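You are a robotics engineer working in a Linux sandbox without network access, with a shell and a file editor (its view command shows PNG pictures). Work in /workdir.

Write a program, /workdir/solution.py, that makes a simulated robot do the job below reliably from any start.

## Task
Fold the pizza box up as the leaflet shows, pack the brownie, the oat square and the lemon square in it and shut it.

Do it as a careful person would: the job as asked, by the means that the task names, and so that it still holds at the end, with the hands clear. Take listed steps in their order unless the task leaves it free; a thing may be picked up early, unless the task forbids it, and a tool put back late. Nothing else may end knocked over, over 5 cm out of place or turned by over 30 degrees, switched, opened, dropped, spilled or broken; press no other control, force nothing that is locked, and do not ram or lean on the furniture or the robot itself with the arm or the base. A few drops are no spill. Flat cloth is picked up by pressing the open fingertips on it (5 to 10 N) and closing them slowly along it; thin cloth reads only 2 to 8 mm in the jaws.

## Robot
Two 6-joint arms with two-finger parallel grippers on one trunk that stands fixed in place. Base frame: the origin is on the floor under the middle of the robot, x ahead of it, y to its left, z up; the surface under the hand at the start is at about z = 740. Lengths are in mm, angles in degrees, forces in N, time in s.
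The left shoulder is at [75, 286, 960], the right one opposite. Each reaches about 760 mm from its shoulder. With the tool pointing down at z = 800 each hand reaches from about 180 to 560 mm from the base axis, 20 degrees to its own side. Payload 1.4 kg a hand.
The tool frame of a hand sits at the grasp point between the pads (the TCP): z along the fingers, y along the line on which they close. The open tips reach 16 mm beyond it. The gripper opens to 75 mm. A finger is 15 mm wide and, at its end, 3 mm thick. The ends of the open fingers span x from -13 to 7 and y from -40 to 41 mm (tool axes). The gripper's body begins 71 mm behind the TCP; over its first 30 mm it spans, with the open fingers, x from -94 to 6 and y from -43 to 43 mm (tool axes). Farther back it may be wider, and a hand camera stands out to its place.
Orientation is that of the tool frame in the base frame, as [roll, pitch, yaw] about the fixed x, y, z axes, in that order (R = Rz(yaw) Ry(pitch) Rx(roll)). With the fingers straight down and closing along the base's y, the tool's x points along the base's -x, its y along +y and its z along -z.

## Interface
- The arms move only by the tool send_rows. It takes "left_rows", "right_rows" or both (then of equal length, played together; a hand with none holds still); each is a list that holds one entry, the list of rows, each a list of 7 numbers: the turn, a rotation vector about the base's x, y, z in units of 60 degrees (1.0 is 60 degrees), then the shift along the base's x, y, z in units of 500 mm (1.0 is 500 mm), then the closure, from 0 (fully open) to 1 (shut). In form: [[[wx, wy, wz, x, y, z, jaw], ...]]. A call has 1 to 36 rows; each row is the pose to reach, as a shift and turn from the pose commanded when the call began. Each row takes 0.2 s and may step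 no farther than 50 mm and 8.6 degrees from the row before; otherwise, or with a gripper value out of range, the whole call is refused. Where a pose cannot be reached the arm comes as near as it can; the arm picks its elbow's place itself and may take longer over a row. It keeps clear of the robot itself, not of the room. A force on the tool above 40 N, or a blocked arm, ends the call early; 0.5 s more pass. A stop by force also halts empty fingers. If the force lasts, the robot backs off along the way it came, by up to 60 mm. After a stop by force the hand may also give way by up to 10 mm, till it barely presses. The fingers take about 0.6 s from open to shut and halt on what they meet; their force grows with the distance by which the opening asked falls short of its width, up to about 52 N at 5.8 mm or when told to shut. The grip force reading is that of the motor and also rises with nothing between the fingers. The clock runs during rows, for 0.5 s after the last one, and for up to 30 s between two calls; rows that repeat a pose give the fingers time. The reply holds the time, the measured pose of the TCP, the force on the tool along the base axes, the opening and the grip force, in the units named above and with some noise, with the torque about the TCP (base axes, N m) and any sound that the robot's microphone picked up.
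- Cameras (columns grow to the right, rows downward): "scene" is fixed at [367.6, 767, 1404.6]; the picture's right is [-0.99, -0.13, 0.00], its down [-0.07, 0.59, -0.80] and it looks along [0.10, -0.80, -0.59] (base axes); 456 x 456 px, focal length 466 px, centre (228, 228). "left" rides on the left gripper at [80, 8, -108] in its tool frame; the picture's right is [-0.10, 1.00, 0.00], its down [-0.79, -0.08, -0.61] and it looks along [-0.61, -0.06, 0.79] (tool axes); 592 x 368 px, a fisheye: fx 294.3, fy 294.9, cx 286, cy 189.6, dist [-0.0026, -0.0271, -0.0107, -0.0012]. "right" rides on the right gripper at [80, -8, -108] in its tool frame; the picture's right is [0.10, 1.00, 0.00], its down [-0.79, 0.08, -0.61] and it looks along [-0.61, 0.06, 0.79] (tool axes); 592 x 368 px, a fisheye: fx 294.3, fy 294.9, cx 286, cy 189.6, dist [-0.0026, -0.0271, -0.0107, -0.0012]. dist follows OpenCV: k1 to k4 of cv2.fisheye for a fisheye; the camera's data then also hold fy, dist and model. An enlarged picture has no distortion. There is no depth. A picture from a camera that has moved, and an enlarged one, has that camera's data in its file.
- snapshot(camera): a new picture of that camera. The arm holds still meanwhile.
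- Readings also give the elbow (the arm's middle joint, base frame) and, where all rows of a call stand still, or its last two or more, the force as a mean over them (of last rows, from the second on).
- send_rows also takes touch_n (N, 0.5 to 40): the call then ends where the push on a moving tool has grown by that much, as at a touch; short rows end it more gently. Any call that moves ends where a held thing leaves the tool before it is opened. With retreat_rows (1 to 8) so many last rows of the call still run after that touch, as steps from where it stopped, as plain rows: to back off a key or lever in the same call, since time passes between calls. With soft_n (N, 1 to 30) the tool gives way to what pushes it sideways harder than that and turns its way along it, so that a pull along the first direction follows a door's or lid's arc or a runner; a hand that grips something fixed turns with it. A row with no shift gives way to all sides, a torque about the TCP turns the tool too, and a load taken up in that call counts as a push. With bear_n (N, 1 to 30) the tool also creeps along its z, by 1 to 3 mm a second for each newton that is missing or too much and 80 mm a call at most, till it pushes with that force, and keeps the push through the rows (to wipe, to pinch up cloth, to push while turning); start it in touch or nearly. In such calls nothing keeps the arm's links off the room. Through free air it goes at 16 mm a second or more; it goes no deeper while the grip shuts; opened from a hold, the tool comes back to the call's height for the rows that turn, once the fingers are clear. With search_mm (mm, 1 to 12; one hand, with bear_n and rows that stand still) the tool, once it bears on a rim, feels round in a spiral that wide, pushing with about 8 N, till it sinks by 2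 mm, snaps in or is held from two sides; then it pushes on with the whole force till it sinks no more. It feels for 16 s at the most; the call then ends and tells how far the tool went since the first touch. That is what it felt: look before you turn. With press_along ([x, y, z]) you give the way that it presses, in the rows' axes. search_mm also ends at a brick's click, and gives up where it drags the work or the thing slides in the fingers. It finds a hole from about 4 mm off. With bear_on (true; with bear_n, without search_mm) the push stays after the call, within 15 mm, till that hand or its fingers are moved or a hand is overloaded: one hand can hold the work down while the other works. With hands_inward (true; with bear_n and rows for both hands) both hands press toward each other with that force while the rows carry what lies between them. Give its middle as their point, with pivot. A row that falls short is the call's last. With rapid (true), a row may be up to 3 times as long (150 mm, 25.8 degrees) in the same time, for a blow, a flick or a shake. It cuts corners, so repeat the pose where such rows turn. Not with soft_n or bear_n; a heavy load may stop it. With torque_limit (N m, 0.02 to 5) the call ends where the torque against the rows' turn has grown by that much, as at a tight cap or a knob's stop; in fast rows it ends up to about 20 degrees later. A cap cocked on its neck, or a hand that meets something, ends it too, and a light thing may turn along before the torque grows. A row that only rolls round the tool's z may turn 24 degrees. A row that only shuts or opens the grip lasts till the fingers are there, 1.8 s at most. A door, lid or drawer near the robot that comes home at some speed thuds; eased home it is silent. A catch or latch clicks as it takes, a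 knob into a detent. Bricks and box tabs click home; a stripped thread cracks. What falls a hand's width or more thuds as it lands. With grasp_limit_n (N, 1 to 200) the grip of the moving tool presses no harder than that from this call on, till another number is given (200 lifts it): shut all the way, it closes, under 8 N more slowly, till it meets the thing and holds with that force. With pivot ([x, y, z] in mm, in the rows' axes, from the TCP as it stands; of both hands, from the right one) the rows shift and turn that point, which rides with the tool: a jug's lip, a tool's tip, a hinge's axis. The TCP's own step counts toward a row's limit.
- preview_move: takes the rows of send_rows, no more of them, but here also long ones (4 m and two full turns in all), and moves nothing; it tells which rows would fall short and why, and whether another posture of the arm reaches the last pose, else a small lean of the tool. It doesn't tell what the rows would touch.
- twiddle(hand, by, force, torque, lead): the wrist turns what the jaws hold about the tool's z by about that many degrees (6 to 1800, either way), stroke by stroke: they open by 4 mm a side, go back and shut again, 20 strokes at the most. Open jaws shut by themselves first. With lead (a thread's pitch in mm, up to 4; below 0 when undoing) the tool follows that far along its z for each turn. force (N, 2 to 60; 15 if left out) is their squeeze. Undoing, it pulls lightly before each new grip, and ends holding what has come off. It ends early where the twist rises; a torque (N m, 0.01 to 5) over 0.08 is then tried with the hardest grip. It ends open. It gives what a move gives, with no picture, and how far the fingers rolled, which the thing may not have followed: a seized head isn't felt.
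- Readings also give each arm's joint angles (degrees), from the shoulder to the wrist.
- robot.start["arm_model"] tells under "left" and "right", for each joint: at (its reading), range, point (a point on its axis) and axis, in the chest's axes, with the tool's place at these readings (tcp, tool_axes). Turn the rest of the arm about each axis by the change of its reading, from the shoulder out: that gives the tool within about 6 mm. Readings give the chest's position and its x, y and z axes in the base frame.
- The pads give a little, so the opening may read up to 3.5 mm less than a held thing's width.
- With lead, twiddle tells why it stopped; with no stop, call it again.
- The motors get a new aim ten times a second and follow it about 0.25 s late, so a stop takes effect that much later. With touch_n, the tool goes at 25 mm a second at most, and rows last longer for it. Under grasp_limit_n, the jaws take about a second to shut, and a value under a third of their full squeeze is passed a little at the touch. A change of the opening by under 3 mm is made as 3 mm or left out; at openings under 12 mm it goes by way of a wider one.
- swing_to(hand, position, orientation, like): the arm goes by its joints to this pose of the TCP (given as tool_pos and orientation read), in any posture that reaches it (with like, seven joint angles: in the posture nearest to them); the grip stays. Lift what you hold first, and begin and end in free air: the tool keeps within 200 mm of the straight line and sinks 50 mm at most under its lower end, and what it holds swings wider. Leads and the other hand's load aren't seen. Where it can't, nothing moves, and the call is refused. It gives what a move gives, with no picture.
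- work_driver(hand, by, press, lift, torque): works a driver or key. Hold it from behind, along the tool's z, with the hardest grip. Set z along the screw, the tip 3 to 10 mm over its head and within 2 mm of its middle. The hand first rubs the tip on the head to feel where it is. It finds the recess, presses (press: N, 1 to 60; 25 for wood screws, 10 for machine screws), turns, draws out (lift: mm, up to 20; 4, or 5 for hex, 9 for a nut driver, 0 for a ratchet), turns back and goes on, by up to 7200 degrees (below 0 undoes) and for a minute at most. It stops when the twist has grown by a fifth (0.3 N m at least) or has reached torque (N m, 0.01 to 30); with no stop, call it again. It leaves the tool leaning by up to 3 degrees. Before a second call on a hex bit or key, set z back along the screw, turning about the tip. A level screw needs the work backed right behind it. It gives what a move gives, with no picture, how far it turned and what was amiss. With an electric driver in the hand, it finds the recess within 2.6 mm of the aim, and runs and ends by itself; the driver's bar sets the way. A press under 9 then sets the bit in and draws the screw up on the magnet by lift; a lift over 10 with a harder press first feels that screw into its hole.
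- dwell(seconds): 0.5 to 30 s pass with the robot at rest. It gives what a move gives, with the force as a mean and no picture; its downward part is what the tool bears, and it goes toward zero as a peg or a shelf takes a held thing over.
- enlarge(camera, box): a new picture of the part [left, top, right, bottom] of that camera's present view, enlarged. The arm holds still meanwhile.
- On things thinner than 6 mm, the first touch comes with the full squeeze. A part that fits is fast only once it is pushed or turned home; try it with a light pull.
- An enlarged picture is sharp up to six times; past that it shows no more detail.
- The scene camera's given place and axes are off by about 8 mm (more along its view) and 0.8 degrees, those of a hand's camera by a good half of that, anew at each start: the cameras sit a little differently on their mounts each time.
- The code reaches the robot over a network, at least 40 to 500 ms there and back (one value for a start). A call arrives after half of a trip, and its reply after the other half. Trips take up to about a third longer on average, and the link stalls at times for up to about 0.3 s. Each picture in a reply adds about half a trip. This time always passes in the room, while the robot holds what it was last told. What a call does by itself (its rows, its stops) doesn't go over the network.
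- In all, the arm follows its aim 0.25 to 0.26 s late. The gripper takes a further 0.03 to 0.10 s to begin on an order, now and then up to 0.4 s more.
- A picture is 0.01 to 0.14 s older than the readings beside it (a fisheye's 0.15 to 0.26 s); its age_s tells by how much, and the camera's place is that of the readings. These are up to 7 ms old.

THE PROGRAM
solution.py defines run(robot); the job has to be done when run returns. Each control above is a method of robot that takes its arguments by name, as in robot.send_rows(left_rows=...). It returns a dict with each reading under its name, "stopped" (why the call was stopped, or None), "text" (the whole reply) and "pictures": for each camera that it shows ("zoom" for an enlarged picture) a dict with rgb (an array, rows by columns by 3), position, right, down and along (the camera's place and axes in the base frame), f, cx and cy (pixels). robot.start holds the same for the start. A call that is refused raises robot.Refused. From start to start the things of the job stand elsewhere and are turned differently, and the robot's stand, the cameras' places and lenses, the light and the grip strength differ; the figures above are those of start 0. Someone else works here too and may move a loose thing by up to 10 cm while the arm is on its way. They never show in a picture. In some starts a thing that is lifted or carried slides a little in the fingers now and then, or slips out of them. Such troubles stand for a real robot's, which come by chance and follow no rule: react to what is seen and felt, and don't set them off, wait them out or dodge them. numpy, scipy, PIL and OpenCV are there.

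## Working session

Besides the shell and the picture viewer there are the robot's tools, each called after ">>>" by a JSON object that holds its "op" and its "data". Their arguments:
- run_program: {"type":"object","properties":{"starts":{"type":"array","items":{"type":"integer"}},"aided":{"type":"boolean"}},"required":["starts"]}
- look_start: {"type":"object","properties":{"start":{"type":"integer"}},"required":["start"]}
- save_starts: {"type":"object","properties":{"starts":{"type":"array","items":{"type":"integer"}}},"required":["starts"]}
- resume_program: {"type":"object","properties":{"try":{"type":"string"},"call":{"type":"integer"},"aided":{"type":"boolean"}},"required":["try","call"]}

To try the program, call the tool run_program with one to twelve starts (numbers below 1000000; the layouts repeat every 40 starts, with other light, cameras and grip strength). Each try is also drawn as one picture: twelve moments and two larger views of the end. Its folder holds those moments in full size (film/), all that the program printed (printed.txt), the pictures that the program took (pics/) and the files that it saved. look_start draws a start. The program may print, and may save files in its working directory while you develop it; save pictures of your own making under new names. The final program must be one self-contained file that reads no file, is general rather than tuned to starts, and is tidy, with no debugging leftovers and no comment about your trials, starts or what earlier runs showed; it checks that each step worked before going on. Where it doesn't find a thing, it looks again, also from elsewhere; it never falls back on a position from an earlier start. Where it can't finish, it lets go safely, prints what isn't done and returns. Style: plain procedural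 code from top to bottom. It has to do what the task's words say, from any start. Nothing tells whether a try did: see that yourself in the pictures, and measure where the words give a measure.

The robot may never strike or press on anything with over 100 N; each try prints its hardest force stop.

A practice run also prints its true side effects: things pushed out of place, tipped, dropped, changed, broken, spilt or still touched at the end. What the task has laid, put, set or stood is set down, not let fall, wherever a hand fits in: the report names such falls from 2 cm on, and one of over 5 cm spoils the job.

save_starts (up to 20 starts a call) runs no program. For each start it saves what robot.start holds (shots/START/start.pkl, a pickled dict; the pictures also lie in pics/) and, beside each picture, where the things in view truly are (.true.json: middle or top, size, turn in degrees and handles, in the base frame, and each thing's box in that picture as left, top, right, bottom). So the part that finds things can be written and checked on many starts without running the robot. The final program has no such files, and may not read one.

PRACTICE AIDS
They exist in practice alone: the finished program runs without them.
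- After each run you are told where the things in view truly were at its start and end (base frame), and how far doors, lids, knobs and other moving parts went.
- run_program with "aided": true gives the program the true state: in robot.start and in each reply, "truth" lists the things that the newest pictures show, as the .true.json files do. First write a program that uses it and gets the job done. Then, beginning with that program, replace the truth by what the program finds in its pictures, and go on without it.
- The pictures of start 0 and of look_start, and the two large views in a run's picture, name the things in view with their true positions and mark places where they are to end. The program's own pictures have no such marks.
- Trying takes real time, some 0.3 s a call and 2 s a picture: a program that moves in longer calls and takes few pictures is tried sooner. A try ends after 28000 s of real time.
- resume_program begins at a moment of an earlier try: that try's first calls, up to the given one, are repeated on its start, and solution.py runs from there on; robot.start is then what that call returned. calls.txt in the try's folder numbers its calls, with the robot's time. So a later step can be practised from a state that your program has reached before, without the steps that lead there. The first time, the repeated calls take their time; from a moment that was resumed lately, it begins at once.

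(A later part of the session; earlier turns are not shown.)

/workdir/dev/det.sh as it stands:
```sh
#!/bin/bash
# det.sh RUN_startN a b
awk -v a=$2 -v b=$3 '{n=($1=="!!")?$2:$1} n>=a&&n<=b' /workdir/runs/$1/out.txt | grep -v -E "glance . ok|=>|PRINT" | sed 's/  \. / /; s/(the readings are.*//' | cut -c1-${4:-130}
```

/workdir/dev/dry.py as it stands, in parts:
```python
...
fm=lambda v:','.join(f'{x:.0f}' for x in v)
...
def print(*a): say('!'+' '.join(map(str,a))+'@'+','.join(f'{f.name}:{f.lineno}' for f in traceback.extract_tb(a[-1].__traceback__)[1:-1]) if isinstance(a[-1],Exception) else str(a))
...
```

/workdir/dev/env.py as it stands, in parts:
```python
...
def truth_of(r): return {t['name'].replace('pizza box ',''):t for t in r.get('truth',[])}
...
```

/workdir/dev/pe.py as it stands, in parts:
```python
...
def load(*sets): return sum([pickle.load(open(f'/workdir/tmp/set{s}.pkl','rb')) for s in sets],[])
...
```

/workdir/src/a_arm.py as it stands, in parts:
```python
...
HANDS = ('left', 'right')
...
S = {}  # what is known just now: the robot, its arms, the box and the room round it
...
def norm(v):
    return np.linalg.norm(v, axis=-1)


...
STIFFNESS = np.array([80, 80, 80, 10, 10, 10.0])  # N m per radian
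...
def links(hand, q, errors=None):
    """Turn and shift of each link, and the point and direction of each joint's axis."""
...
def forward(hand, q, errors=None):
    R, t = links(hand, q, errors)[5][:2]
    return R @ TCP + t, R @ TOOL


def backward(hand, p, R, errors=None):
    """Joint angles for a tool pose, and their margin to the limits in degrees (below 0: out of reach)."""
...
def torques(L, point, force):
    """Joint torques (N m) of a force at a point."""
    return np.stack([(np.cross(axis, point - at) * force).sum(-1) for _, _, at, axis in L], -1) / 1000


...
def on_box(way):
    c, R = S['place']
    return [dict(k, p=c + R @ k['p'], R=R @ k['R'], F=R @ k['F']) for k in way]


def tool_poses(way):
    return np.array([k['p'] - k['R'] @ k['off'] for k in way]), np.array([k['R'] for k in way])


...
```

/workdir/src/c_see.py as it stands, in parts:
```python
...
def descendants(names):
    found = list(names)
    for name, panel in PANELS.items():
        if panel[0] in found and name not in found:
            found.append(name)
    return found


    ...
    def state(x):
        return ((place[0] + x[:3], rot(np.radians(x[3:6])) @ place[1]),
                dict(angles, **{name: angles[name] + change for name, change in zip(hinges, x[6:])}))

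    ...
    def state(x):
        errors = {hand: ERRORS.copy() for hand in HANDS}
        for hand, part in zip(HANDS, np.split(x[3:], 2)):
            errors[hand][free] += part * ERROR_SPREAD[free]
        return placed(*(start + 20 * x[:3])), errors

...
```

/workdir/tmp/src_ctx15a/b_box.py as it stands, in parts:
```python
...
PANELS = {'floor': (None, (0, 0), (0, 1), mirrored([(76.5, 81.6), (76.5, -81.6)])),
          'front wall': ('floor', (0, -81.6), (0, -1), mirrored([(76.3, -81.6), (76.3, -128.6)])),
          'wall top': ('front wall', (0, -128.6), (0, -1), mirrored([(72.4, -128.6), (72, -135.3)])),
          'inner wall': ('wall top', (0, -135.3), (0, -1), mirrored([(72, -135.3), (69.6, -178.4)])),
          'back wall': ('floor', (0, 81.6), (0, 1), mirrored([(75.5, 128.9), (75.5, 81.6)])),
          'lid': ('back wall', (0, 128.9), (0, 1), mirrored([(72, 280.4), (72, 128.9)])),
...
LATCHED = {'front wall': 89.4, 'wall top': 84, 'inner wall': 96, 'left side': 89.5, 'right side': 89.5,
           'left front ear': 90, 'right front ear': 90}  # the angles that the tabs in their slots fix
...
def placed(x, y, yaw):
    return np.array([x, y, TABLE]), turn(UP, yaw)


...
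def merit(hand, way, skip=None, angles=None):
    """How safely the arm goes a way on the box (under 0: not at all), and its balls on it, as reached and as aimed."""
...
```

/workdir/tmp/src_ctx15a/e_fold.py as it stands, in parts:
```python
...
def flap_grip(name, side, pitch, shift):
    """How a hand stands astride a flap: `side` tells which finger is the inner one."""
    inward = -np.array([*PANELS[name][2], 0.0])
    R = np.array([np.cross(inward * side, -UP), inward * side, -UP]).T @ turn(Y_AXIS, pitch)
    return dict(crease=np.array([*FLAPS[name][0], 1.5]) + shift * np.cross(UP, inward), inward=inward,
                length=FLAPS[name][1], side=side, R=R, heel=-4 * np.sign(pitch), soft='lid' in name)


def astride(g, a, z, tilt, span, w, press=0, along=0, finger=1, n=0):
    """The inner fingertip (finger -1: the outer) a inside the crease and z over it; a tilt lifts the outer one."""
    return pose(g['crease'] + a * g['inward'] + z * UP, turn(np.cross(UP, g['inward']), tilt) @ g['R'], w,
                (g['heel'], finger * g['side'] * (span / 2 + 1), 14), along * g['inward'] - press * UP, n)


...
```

```bash
cd /workdir; cat tmp/t60.py | head -40; cat dev/dry.py | head -60
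```

```text
exec(open('/workdir/dev/env.py').read())
S.update(pickle.load(open('/workdir/runs/071_start53/state.pkl','rb')))
S['angles']={n:0 for n in PANELS};S['angles'].update(LATCHED);S['angles'].update({'lid flap':103,'left back ear':85,'right back ear':85})
for spot in [(255,130,-90),(255,170,-90),(255,230,-90),(255,170,-75),(255,170,-110)]:
  S['place']=placed(*spot)
  for name in ('right lid wing','left lid wing'):
    o=[]
    for hand in HANDS:
      for pitch,shift,side in product((0,12,-12,24,-24),(0,-27),(1,-1)):
        g=flap_grip(name,side,pitch,shift);L=g['length']
        way=[astride(g, 7, 60, 6, L + 13, L + 13), astride(g, 7, 1.5, -5, L + 13, L + 13, 17),astride(g, 3, 1.5, 15, L, L, 17),astride(g, 3, 1.5, 33, L, L, 17)]
        sc=merit(hand,way,descendants([name]))[0]
        if sc>5:
            w=on_box(way);Q,m=backward(hand,*tool_poses(w));P=np.array([k['p'] for k in w]);F=np.array([k['F'] for k in w])
            push=torques(links(hand,Q),P,F)/STIFFNESS;d=norm(forward(hand,Q+push)[0]-forward(hand,Q)[0])
            sc48=merit(hand,[astride(g,5,1.5,50,L,L,17)])[0]
            o.append((d[3],f"{hand[0]}{pitch},{shift},{side}:s{sc:.0f}/{sc48:.0f} d{fm(d[1:])}"))
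    print(spot,name[:5],' '.join(x for _,x in sorted(o)[:7]))
    p=plan_flap(name);print('    plan',p[0],p[1] if len(p)>1 else '',fm(rotvec(p[2]['R']@DOWN.T)*57.3) if len(p)>1 else '',p[2]['side'] if len(p)>1 else '',p[2]['heel'] if len(p)>1 else '')
#!/usr/bin/env python3
# dry run of the whole job on layouts with an ideal robot: dry.py [-v] [first-last steps] layouts...
import os,sys,glob,pickle,time,traceback
os.environ['OMP_NUM_THREADS']=os.environ['OPENBLAS_NUM_THREADS']='1'
exec(''.join(open(f).read() for f in sorted(glob.glob('/workdir/src/[a-y]_*.py'))))
LAY=pickle.load(open('/workdir/tmp/lay.pkl','rb'));args=sys.argv[1:];V='-v' in args;args=[a for a in args if a!='-v']
fm=lambda v:','.join(f'{x:.0f}' for x in v)
def wrap(name):
    def deco(f):
        old=globals()[name];globals()[name]=lambda *a,**k:f(old,*a,**k)
    return deco
OUT=[];T=[0];TAG=['']
def say(x): OUT.append(x)
def send(jobs,**k):
    for h,rows in jobs.items(): S[h].update(sent=rows[-1,:6],w=rows[-1,6]);T[0]+=(1+.2*len(rows))/len(jobs)
def true_joints(h): return S[h]['aim']
def fingertips(h): p,R=forward(h,S[h]['aim']);return p+R@TIP
def pushing(h): return np.zeros(3)
def opening(h): return dict(tip_tray=2.5,roll_over=9,sweep_lid=9,holding_cake=41,drag=2.5,ratchet=38).get(sys._getframe(1).f_code.co_name,S[h]['w'])
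@wrap('follow')
def _(old,jobs,*a,**k):
    for h,(Q,W,push) in jobs.items():
        B=balls(h,Q,np.array(W,float));a_=apart(B,arm_now(OTHER[h])).min();r=min(room(B).min(),off_body(h,aimed_balls(h,Q,np.array(W,float),push)).min())
        who=[f.name for f in traceback.extract_stack()[2:] if f.name not in('_','<lambda>','attempt','move','work','move_hands')][-2:]
        if a_<12 or r<0: say(f"?{'.'.join(who)}:{h[0]} room{r:.0f} apart{a_:.0f}")
    old(jobs,*a,**k)
def snapshot(h): T[0]+=1
def locate(v,choices): return 1,S['place'],S['angles']
def glance(h): pass
def print(*a): say('!'+' '.join(map(str,a))+'@'+','.join(f'{f.name}:{f.lineno}' for f in traceback.extract_tb(a[-1].__traceback__)[1:-1]) if isinstance(a[-1],Exception) else str(a))
def recover(): pass
def swing_true(h): pass
@wrap('ratchet')
def _(old,h,g,*a): old(h,g,*a);S['angles'][TAG[0]]=44
@wrap('stroke')
def _(old,h,g,a,b,*c): old(h,g,a,b,*c);S["angles"][TAG[0]]=.6*(b-16.5)
@wrap('sweep_ear')
def _(old,sx,sy,*a): old(sx,sy,*a);S['angles'][ear_name(sx,sy)]=87
@wrap('tip_tray')
def _(old,*a): old(*a);S['angles']['front wall']=15
@wrap('roll_over')
def _(old,*a): old(*a);S['angles'].update(LATCHED);S['clicks']+=2;S["clicks"]+=2
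@wrap('drag')
def _(old,t): old(t);say('drag>'+fm(spot_of(S['place'])))
@wrap('arrange')
def _(old,ideal,planner,*a):
    if a and isinstance(a[0],str): TAG[0]=a[0]
    sc=[]
    def pl(*a):
        p=planner(*a);sc.append(p[0]);return p
    try: p=old(ideal,pl,*a)
    except Unfinished: say(f'{planner.__name__} best {max(sc):.0f} of {len(sc)}');raise
    sc.append(max(sc) if len(sc)>=60 else sc[-1])
    if V or len(sc)>5 or sc[-1]<10: say(f"{planner.__name__[5:]}{'' if not a or isinstance(a[0],tuple) else a}:{p[0][0] if isinstance(p[0],str) else 'b'}{sc[-1]:.0f}/n{len(sc)}")
    return p
@wrap('swing_lid')
def _(old,*a): old(*a);S['angles'].update({'back wall':87,'lid':71})
def cakes_in(v,m,r,h):
    C=sorted([(np.array([*L[n]['centre'][:2],771.]),L[n]['yaw']) for n in('brownie','oat square','lemon square')],key=lambda c:norm(c[0]-S['place'][0]))
    return [(from_box([*p,22]),0) for p in S['packed']] if r==110 else C[len(S['packed']):]
```

```bash
cd /workdir; tail -25 dev/dry.py; cat > tmp/t77.py <<'E'
exec(open('/workdir/dev/env.py').read())
S.update(pickle.load(open('/workdir/runs/071_start53/state.pkl','rb')));S['things']=[]
S['angles']={n:0 for n in PANELS};S['angles'].update(LATCHED);S['angles'].update({'lid flap':103,'left back ear':85,'right back ear':85})
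def table(name,hand,spot):
    S['place']=placed(*spot);o=[]
    for pitch,shift,side in product((0,6,-6,12,-12,18,-18,24,-24),(0,-27,27),(1,-1)):
        g=flap_grip(name,side,pitch,shift);L=g['length']
        way=[astride(g, 7, 60, 6, L + 13, L + 13), astride(g, 7, 1.5, -5, L + 13, L + 13, 17),astride(g, 3, 1.5, 15, L, L, 17),astride(g, 3, 1.5, 30, L, L, 17)]
        sc=merit(hand,way,descendants([name]))[0]
        if sc>5:
            w=on_box(way);Q,m=backward(hand,*tool_poses(w));P=np.array([k['p'] for k in w]);F=np.array([k['F'] for k in w])
            push=torques(links(hand,Q),P,F)/STIFFNESS;d=norm(forward(hand,Q+push)[0]-forward(hand,Q)[0])
            o.append((d[3]+abs(pitch),f"{pitch},{shift},{side}:{fm(17*76/d[1:])}"))
    return ' '.join(x for _,x in sorted(o)[:2])
for name in ('right lid wing','left lid wing'):
  print(name)
  for y in (70,130,190):
    for yaw in (-60,-90,-105,-120,-135):
        print(y,yaw,' || '.join(h[0]+' '+table(name,h,(255,y,yaw)) for h in HANDS))
E
timeout 300 python3 tmp/t77.py
```

```text
    if 'carbon cartridge' in L: c=np.array(L['carbon cartridge']['centre'][:2])
    else:
        n,k=[(n,k) for n,k in(('mineral cartridge',85),('sediment cartridge',170)) if n in L][0];c=np.array(L[n]['centre'][:2])-[k,0]
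    S['edge']=e=c[0]-164;C=np.array([L[n]['centre'][:2] for n in('brownie','oat square','lemon square')]);u=np.linalg.svd(C-C.mean(0))[2][0];d=GRID[...,:2]-C.mean(0)
    board=(abs(d@u)<138)&(abs(d@[-u[1],u[0]])<58);cart=np.min([np.hypot(x-c[0]-k,y-c[1]) for k in(0,85,170)],0)<21
    tall=((x>e+560)&(y<c[1]-290))|((x>e+390)&(abs(y-c[1])<50))
    S['things']=[(distances(board|cart|tall),772),(distances(cart|tall),845),(distances(tall),940),(distances(tall&(x>e+520)),1000)]
first,last=map(int,args.pop(0).split('-')) if '-' in args[0] else (1,9)
for s in map(int,args):
    L=LAY[s];st=pickle.load(open(f'/workdir/shots/{s}/start.pkl','rb'));OUT.clear();T[0]=0;t0=time.process_time()
    class Rb: Refused=KeyError
    S.clear();S.update(robot=Rb,reply=st,errors={h:ERRORS for h in HANDS},margin=6,clicks=0,angles={n:0 for n in PANELS})
    for h in HANDS: take_over(h,75)
    S['balance']={h:table_colour(st['pictures'][h]) for h in HANDS};S['cameras']={h:(v['lens'],v['mount']) for h in HANDS for v in[view_of(h,st['pictures'][h])]};world();say(f"[{s}] {fm(spot_of(S['place']))} e{S['edge']:.0f}")
    if first>1: S['angles'].update({'left side':84,'right side':84})
    if first>2: S['angles'].update({n:87 for n in PANELS if 'ear' in n})
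    if first>3: S['angles'].update(LATCHED)
    if first>4: S['angles'].update({'lid flap':93,'left lid wing':55,'right lid wing':55})
    if first>5: S['angles'].update({'back wall':36,'lid':11})
    try:
        for n,(name,step) in enumerate(STEPS):
            if first<=n<=last: say(f'|{n}');step()
    except Unfinished as e: say('UNFINISHED '+str(e))
    except Exception: say(traceback.format_exc()[-250:])
    sys.stdout.write(' '.join(OUT)+f' t{T[0]:.0f} cpu{time.process_time()-t0:.0f}\n');sys.stdout.flush()
right lid wing
70 -60 l 0,27,1:25,20,16 0,0,1:24,19,15 || r 
70 -90 l -6,27,1:21,18,15 -12,27,1:21,16,14 || r 
70 -105 l -12,27,1:19,16,14 -18,27,1:18,14,13 || r -18,27,1:15,23,21 -24,27,1:14,21,21
70 -120 l -12,27,1:19,16,15 -18,27,1:17,15,14 || r 0,27,-1:17,27,23 6,27,-1:16,25,22
70 -135 l -6,27,1:20,19,17 -12,27,1:19,17,16 || r 0,27,-1:20,35,25 0,0,-1:19,33,25
130 -60 l 0,27,1:28,22,18 0,0,1:26,21,17 || r 
130 -90 l 0,27,1:24,21,18 -6,27,1:24,20,17 || r 
130 -105 l 0,27,1:24,22,19 -6,27,1:24,20,18 || r 
130 -120 l 0,27,1:24,23,20 -6,27,1:23,21,19 || r 18,0,-1:14,19,18 18,-27,-1:13,18,18
130 -135 l 0,27,1:25,24,21 0,0,1:22,22,19 || r 0,0,-1:18,30,22 0,27,-1:19,30,22
190 -60 l 0,27,1:30,25,20 0,0,1:28,23,19 || r 
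190 -90 l 0,27,1:28,25,21 0,0,1:25,23,19 || r 
190 -105 l 0,27,1:28,25,22 0,0,1:25,23,20 || r 
190 -120 l 0,27,1:28,27,23 0,0,1:25,24,21 || r 
190 -135 l 0,27,1:30,29,24 0,0,1:26,26,22 || r 
left lid wing
70 -60 l 0,-27,-1:32,41,26 -6,-27,-1:28,44,29 || r 
70 -90 l 0,-27,-1:26,28,23 -6,-27,-1:24,28,24 || r 
70 -105 l 0,-27,-1:24,25,21 -6,-27,-1:22,24,21 || r 
70 -120 l -6,-27,-1:21,21,19 -12,-27,-1:19,20,19 || r 
70 -135 l -6,-27,-1:20,20,18 -12,-27,-1:19,18,17 || r 0,-27,1:20,14,11 0,0,1:19,14,11
130 -60 l 0,-27,-1:36,43,28 -6,-27,-1:31,45,31 || r 
130 -90 l 0,-27,-1:29,30,24 -6,-27,-1:27,30,26 || r 
130 -105 l 0,-27,-1:27,27,23 -6,-27,-1:25,26,23 || r 
130 -120 l 0,-27,-1:25,24,21 0,0,-1:23,22,19 || r 
130 -135 l 0,-27,-1:24,23,20 -6,-27,-1:23,22,19 || r 
190 -60 l 0,-27,-1:38,42,29 -6,-27,-1:34,43,32 || r 
190 -90 l 0,-27,-1:31,32,26 0,0,-1:28,28,23 || r 
190 -105 l 0,-27,-1:29,28,24 0,0,-1:26,25,22 || r 
190 -120 l 0,-27,-1:28,26,23 0,0,-1:25,24,21 || r 
190 -135 l 0,-27,-1:27,25,22 0,0,-1:25,23,20 || r 
```

```bash
cd /workdir; for r in runs/070_start{13,34,36,39} runs/071_start{40,45,66,78}; do echo "== ${r:5}"; awk '/=> plan_flap .* wing/{f=1} /===== rais/{f=0} f' $r/out.txt | grep -E " (l|r) -?6[34],[0-9]+,[0-9] |look.*(llw|rlw)[0-9]+/([4-9][0-9]) " | sed -E 's/  \. / /; s/\| [-0-9,]+//; s/ F[-0-9]+,[-0-9]+,/ F/; s/ q0.* d[-0-9,]+//' | cut -c1-70 | awk '{$1="";printf "%s;", $0} END{print ""}' | cut -c1-900; done
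```

```text
== 070_start13
 look l wt84/78 rlw59/57; look l wt84/78 llw59/58;
== 070_start34
 look l rlw45/44; look l rlw53/52; look l llw58/58;
== 070_start36
 look l rlw40/40; look l rlw41/40; look l rlw41/40; look l rlw40/40; look l rlw43/40; look l rlw41/40; look l rlw41/41; look l rlw38/41; look l rlw41/42; look l rlw44/42; look l rlw45/43; look l rlw53/53; look l llw59/57;
== 070_start39
 look l wt84/90 iw96/90 rlw41/41; look l wt84/90 iw96/90 rlw52/52; look l wt84/90 iw96/90 llw43/42; look l wt84/90 iw96/90 llw59/58;
== 071_start40
 l 64,201,3 e10,2,-0 F-15 w50.4; l 64,201,3 e2,6,-6 F-3 w9.4 rlw129; l 64,201,3 e1,5,-1 F-11 w50.4 rlw70; look l wt84/75 iw96/104 rlw68/70; l -64,201,3 e-7,2,2 F-14 w50.8; l -64,201,3 e-0,-4,-8 F-10 w14.0 llw122; l -64,201,3 e-4,-1,-1 F-16 w49.3 llw64; look l wt84/75 iw96/104 llw68/64;
== 071_start45
 l 64,201,3 e12,5,2 F-14 w50.5; l 64,201,3 e2,3,-6 F-5 w9.8 rlw130; l 64,201,3 e4,3,1 F-13 w49.4 rlw68; look l rlw68/68; l -64,201,3 e-9,2,3 F-15 w51.0; l -64,201,3 e10,1,-7 F-16 w9.9 llw140; l -64,201,3 e5,2,1 F-18 w50.3 llw74; look l llw78/74;
== 071_start66
 l 64,201,3 e12,-1,-0 F-15 w50.2; l 64,201,3 e0,4,-7 F-2 w9.2 rlw130; l 64,201,3 e4,1,0 F-9 w50.2 rlw69; look l wt52/58 iw39/32 rlw72/69 t1; l -64,201,3 e-6,2,3 F-12 w50.2; l -64,201,3 e-5,-2,-4 F-14 w26.1 llw103; l -64,201,3 e-4,0,-1 F-18 w49.8 llw52; look l fw47/52 wt53/58 iw41/32 llw52/52 rfe90/85;
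== 071_start78
 l 64,201,3 e13,5,1 F-14 w51.0; l 64,201,3 e-7,7,-5 F-14 w13.5 rlw133; l 64,201,3 e-2,6,-0 F-17 w49.2 rlw73; look l rlw76/73; l -64,201,3 e-15,5,1 F-17 w50.7; l -64,201,3 e-3,2,-8 F-7 w9.2 llw129; l -64,201,3 e-8,4,-1 F-15 w49.8 llw67; look BAD l llw74/67;
```

```bash
cd /workdir; cat > tmp/t78.py <<'E'
exec(open('dev/env.py').read())
for d in sorted(glob.glob('runs/071_start*')):
    L=pickle.load(open(d+'/log.pkl','rb'))
    for i,(t,r,st) in enumerate(L):
        if r.get('stopped') and '40 N' in r['stopped']:
            h='left' if 'left hand' in r['stopped'] else 'right';p=L[i-1][1] if 'left_force' in L[i-1][1] else L[i-2][1]
            print(d[9:],i+1,r['stopped'][:26],'before',p[h+'_force'],'after',r[h+'_force'],r[h+'_joint angles'],'|',r['text'].split('\n')[0][75:260] if d.endswith('45') and i<80 else '')
E
timeout 300 python3 tmp/t78.py | cut -c1-380; bash dev/det.sh 071_start45 53 88 110 | grep -v -E "planned|look"
```

```text
start45 59 stopped in row 2 (left han before [-2.0, 4.1, 18.9] after [2.9, -1.5, 0.6] [34.1, 54.7, 0.0, 87.3, 65.2, 129.0, 36.9] | 
start45 77 stopped in row 19 (left ha before [0.7, -0.2, 1.0] after [2.0, -0.8, 0.2] [30.5, 44.9, 0.0, 96.7, 51.1, 112.1, 26.5] | 
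start45 85 stopped in row 17 (left ha before [-2.5, 0.9, 0.7] after [1.8, -0.8, -0.4] [30.5, 43.3, 0.0, 98.0, 48.0, 106.3, 27.4] | 
start45 101 stopped in row 3 (left han before [-3.6, 8.1, 18.2] after [0.9, 0.8, 0.7] [30.6, 55.5, 0.0, 78.2, 63.8, 117.4, 32.0] | 
start45 116 stopped in row 13 (left ha before [-2.5, 1.0, 0.9] after [1.5, 0.2, 0.8] [28.7, 43.6, 0.0, 96.4, 46.9, 99.9, 29.2] | 
start45 167 stopped in row 15 (left ha before [0.4, -1.2, 1.5] after [-0.6, -1.1, -0.6] [33.2, 50.1, 0.0, 83.7, 36.9, 77.7, 34.8] | 
start48 333 stopped in row 4 (right ha before [-5.7, -5.6, 12.5] after [-1.2, -0.8, 0.8] [54.7, 37.9, 0.0, 96.6, 19.2, 66.7, -28.9] | 
start49 79 stopped in row 3 (left han before [-6.1, 5.5, 17.8] after [2.7, -1.6, 2.9] [17.7, 56.7, 0.0, 78.2, 62.9, 120.1, 36.1] | 
start53 219 stopped in row 4 (left han before [2.8, -0.9, 0.3] after [0.1, 0.0, 0.7] [-6.0, 14.6, 0.0, 153.8, 10.2, 48.6, -85.3] | 
start71 260 stopped in row 6 (right ha before [-4.9, -0.3, 5.2] after [0.1, -0.5, 1.3] [55.4, 59.1, 0.0, 66.8, 38.9, 61.3, -40.3] | 
start78 84 stopped in row 19 (left ha before [0.1, -0.3, 19.2] after [0.7, 0.0, 2.2] [18.7, 57.5, 0.0, 76.3, 68.1, 120.8, 39.7] | 
53  l -74,0,3 e-3,2,1 F4,0,-20 w46.1 | 356,117,-96 
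54  l -73,0,3 e-2,0,0 F3,1,-15 w42.8 | 356,117,-96 ls33
55  l -73,0,3 e-2,2,1 F-0,0,-18 w58.1 | 356,116,-95 ls10
56  l -73,0,3 e-5,2,2 F1,1,-14 w58.8 | 356,116,-95 
57  l -74,0,3 e-4,1,2 F3,1,-15 w41.4 | 356,117,-95 
58  l -73,0,3 e-3,0,1 F2,1,-14 w41.3 | 356,117,-95 ls58
!! 59 stopped in row 2 (left hand): the force on the tool passed its limit at 40 N 
60  l -97,-2,98 e4,3,-7 F0,-1,3 w75.0 | 356,117,-95 ls26
67  l -100,0,2 e-0,3,2 F1,0,-21 w59.6 | 356,117,-95 
68  l -75,0,3 e3,3,1 F1,0,-19 w45.2 | 357,120,-95 
69  l -74,0,3 e2,2,1 F2,0,-19 w42.6 | 357,120,-95 
70  l -73,0,3 e3,1,-1 F0,1,-16 w36.0 | 357,120,-95 ls81
71  l -73,0,3 e2,2,-0 F-2,-0,-19 w57.0 | 357,119,-95 ls40
72  l -51,0,62 e-1,1,3 F-0,0,2 w75.0 | 357,118,-95 
!! 77 stopped in row 19 (left hand): the force on the tool passed its limit at 40 N 
78  l -69,-5,89 e2,4,-3 F1,-0,4 w70.1 | 356,92,-93 ls41
!! 85 stopped in row 17 (left hand): the force on the tool passed its limit at 40 N 
86  l -72,-5,85 e1,7,-2 F0,-0,2 w75.0 | 355,75,-92 
```

```bash
cd /workdir; bash dev/det.sh 071_start40 440 500 150 | grep -v planned; python3 - <<'E'
exec(open('dev/env.py').read())
L=pickle.load(open('runs/071_start40/log.pkl','rb'))
for n in range(466,482):
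    r=L[n-1][1];T=truth_of(r);o=T.get('oat square')
    print(n,L[n-1][0],r.get('right_gripper_width'),r.get('right_gripper_force'),o and (o['centre'],o.get('tilt'),o['yaw'],o['foot_top_z'],o.get('size')),r.get('stopped'))
E
```

```text
440  l 108,145,84 e-2,1,-1 F-0,0,3 w30.1 | 391,126,-90 
442 look l q0.75 d-0,-1,-0 wt84/75 iw96/104 | 391,126,-90 
445  l -14,-78,32 e-1,-0,-1 F2,0,-2 w8.8 | 387,126,-90 wt76
446  l -14,-91,31 e-2,-1,-1 F4,3,-6 w8.8 | 376,129,-90 t20 
448  r 45,223,78 e-2,-1,1 F-0,0,-0 w0.0 | 375,128,-90 t20 
449  l -14,-78,32 e-4,-2,-2 F1,0,-5 w8.8 | 386,128,-89 l12
450  r 45,188,121 e2,-4,-14 F-1,-1,1 w0.0 | 385,127,-90 
451  r 45,139,149 e1,-5,-8 F-1,-1,2 w0.0 | 385,127,-90 rbe87
452  r 45,86,159 e0,-8,-8 F-1,-1,-0 w0.0 | 385,127,-90 l9 rbe89
453  r 45,34,150 e0,-1,-7 F-1,-2,-1 w0.0 | 385,127,-91 l26
454  r 103,223,78 e3,-3,-11 F1,-0,0 w0.0 | 385,127,-91 l8
455  l -14,-78,102 e-2,-1,1 F-0,0,1 w29.7 | 392,126,-91 rbe84
458 look l q0.76 d-2,0,-0 wt84/75 iw96/104 bw36/35 l7/8 | 392,126,-91 bw35
458 ===== packing the cakes cpu121
467 cakes 4 620,-194,771,24 534,-221,771,12 450,-247,771,24 | true 450,-248,771,21 536,-222,771,11 622,-196,771,20
469 look r q0.76 d1,1,0 wt84/75 iw96/104 bw33/35 l13/8 | 392,126,-91 
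471 cakes 1 536,-220,771,12 | true 450,-248,771,21 536,-222,771,11 622,-196,771,20
472  r 343,147,16 e3,-1,0 F-0,1,-3 w70.7 | 392,126,-91 
473  r 343,147,16 e2,-0,-0 F-0,1,-4 w42.3 | 392,126,-91 
474  r -0,-26,73 e2,-1,-3 F0,0,-0 w37.4 | 392,126,-91 
476  r -0,-26,6 e-1,-0,12 F-3,1,-7 w34.6 | 392,126,-91 
477  r -0,-26,76 e-2,-2,-1 F1,-0,3 w54.9 | 392,126,-91 
481 cakes 2 370,128,762,0 | true 450,-248,771,21 368,129,762,89 622,-196,771,20
489 cakes 4 620,-193,771,24 450,-247,771,24 366,109,759,12 | true 450,-248,771,21 368,129,762,89 622,-196,771,20
491 look r q0.79 d0,0,0 wt84/75 iw96/104 bw36/35 l7/8 | 392,126,-91 
493 cakes 1 450,-247,771,24 | true 450,-248,771,21 368,129,762,89 622,-196,771,20
494  r 371,60,16 e0,-1,1 F-1,2,-4 w68.9 | 392,126,-91 
495  r 371,60,16 e1,1,1 F-1,1,-3 w42.0 | 392,126,-91 
496  r -36,32,73 e1,-3,-3 F0,-0,0 w42.0 | 392,126,-91 
498  r -36,32,6 e1,-3,1 F-0,0,-1 w42.0 | 392,126,-91 
499  r -36,32,73 e-2,-2,-1 F2,-0,3 w54.9 | 392,127,-91 
466 send_rows 74.5 0.1 ([536.0, -222.0, 761.0], 0, -79.0, [752.0, 771.0], [48.0, 48.0, 19.0]) None
467 snapshot None None ([536.0, -222.0, 761.0], 0, -79.0, [752.0, 771.0], [48.0, 48.0, 19.0]) None
468 send_rows 74.5 0.1 ([536.0, -222.0, 761.0], 0, -79.0, [752.0, 771.0], [48.0, 48.0, 19.0]) None
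469 snapshot None None ([536.0, -222.0, 761.0], 0, -79.0, [752.0, 771.0], [48.0, 48.0, 19.0]) None
470 send_rows 74.5 0.0 ([536.0, -222.0, 761.0], 0, -79.0, [752.0, 771.0], [48.0, 48.0, 19.0]) None
471 snapshot None None ([536.0, -222.0, 761.0], 0, -79.0, [752.0, 771.0], [48.0, 48.0, 19.0]) None
472 send_rows 70.7 0.1 ([536.0, -222.0, 761.0], 0, -79.0, [752.0, 771.0], [48.0, 48.0, 19.0]) None
473 send_rows 42.3 2.6 ([536.0, -222.0, 761.0], 0, -79.0, [752.0, 771.0], [48.0, 48.0, 19.0]) None
474 send_rows 37.4 6.2 ([367.0, 127.0, 803.0], 2, -1.0, [793.0, 814.0], [48.0, 48.0, 19.0]) None
475 snapshot None None ([367.0, 127.0, 803.0], 2, -1.0, [793.0, 814.0], [48.0, 48.0, 19.0]) None
476 send_rows 34.6 8.1 ([368.0, 129.0, 752.0], 0, -1.0, [743.0, 762.0], [48.0, 48.0, 19.0]) None
477 send_rows 54.9 0.0 ([368.0, 129.0, 752.0], 0, -1.0, [743.0, 762.0], [48.0, 48.0, 19.0]) None
478 send_rows 74.9 0.0 ([368.0, 129.0, 752.0], 0, -1.0, [743.0, 762.0], [48.0, 48.0, 19.0]) None
479 snapshot None None ([368.0, 129.0, 752.0], 0, -1.0, [743.0, 762.0], [48.0, 48.0, 19.0]) None
480 send_rows 74.9 0.0 ([368.0, 129.0, 752.0], 0, -1.0, [743.0, 762.0], [48.0, 48.0, 19.0]) None
481 snapshot None None ([368.0, 129.0, 752.0], 0, -1.0, [743.0, 762.0], [48.0, 48.0, 19.0]) None
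```

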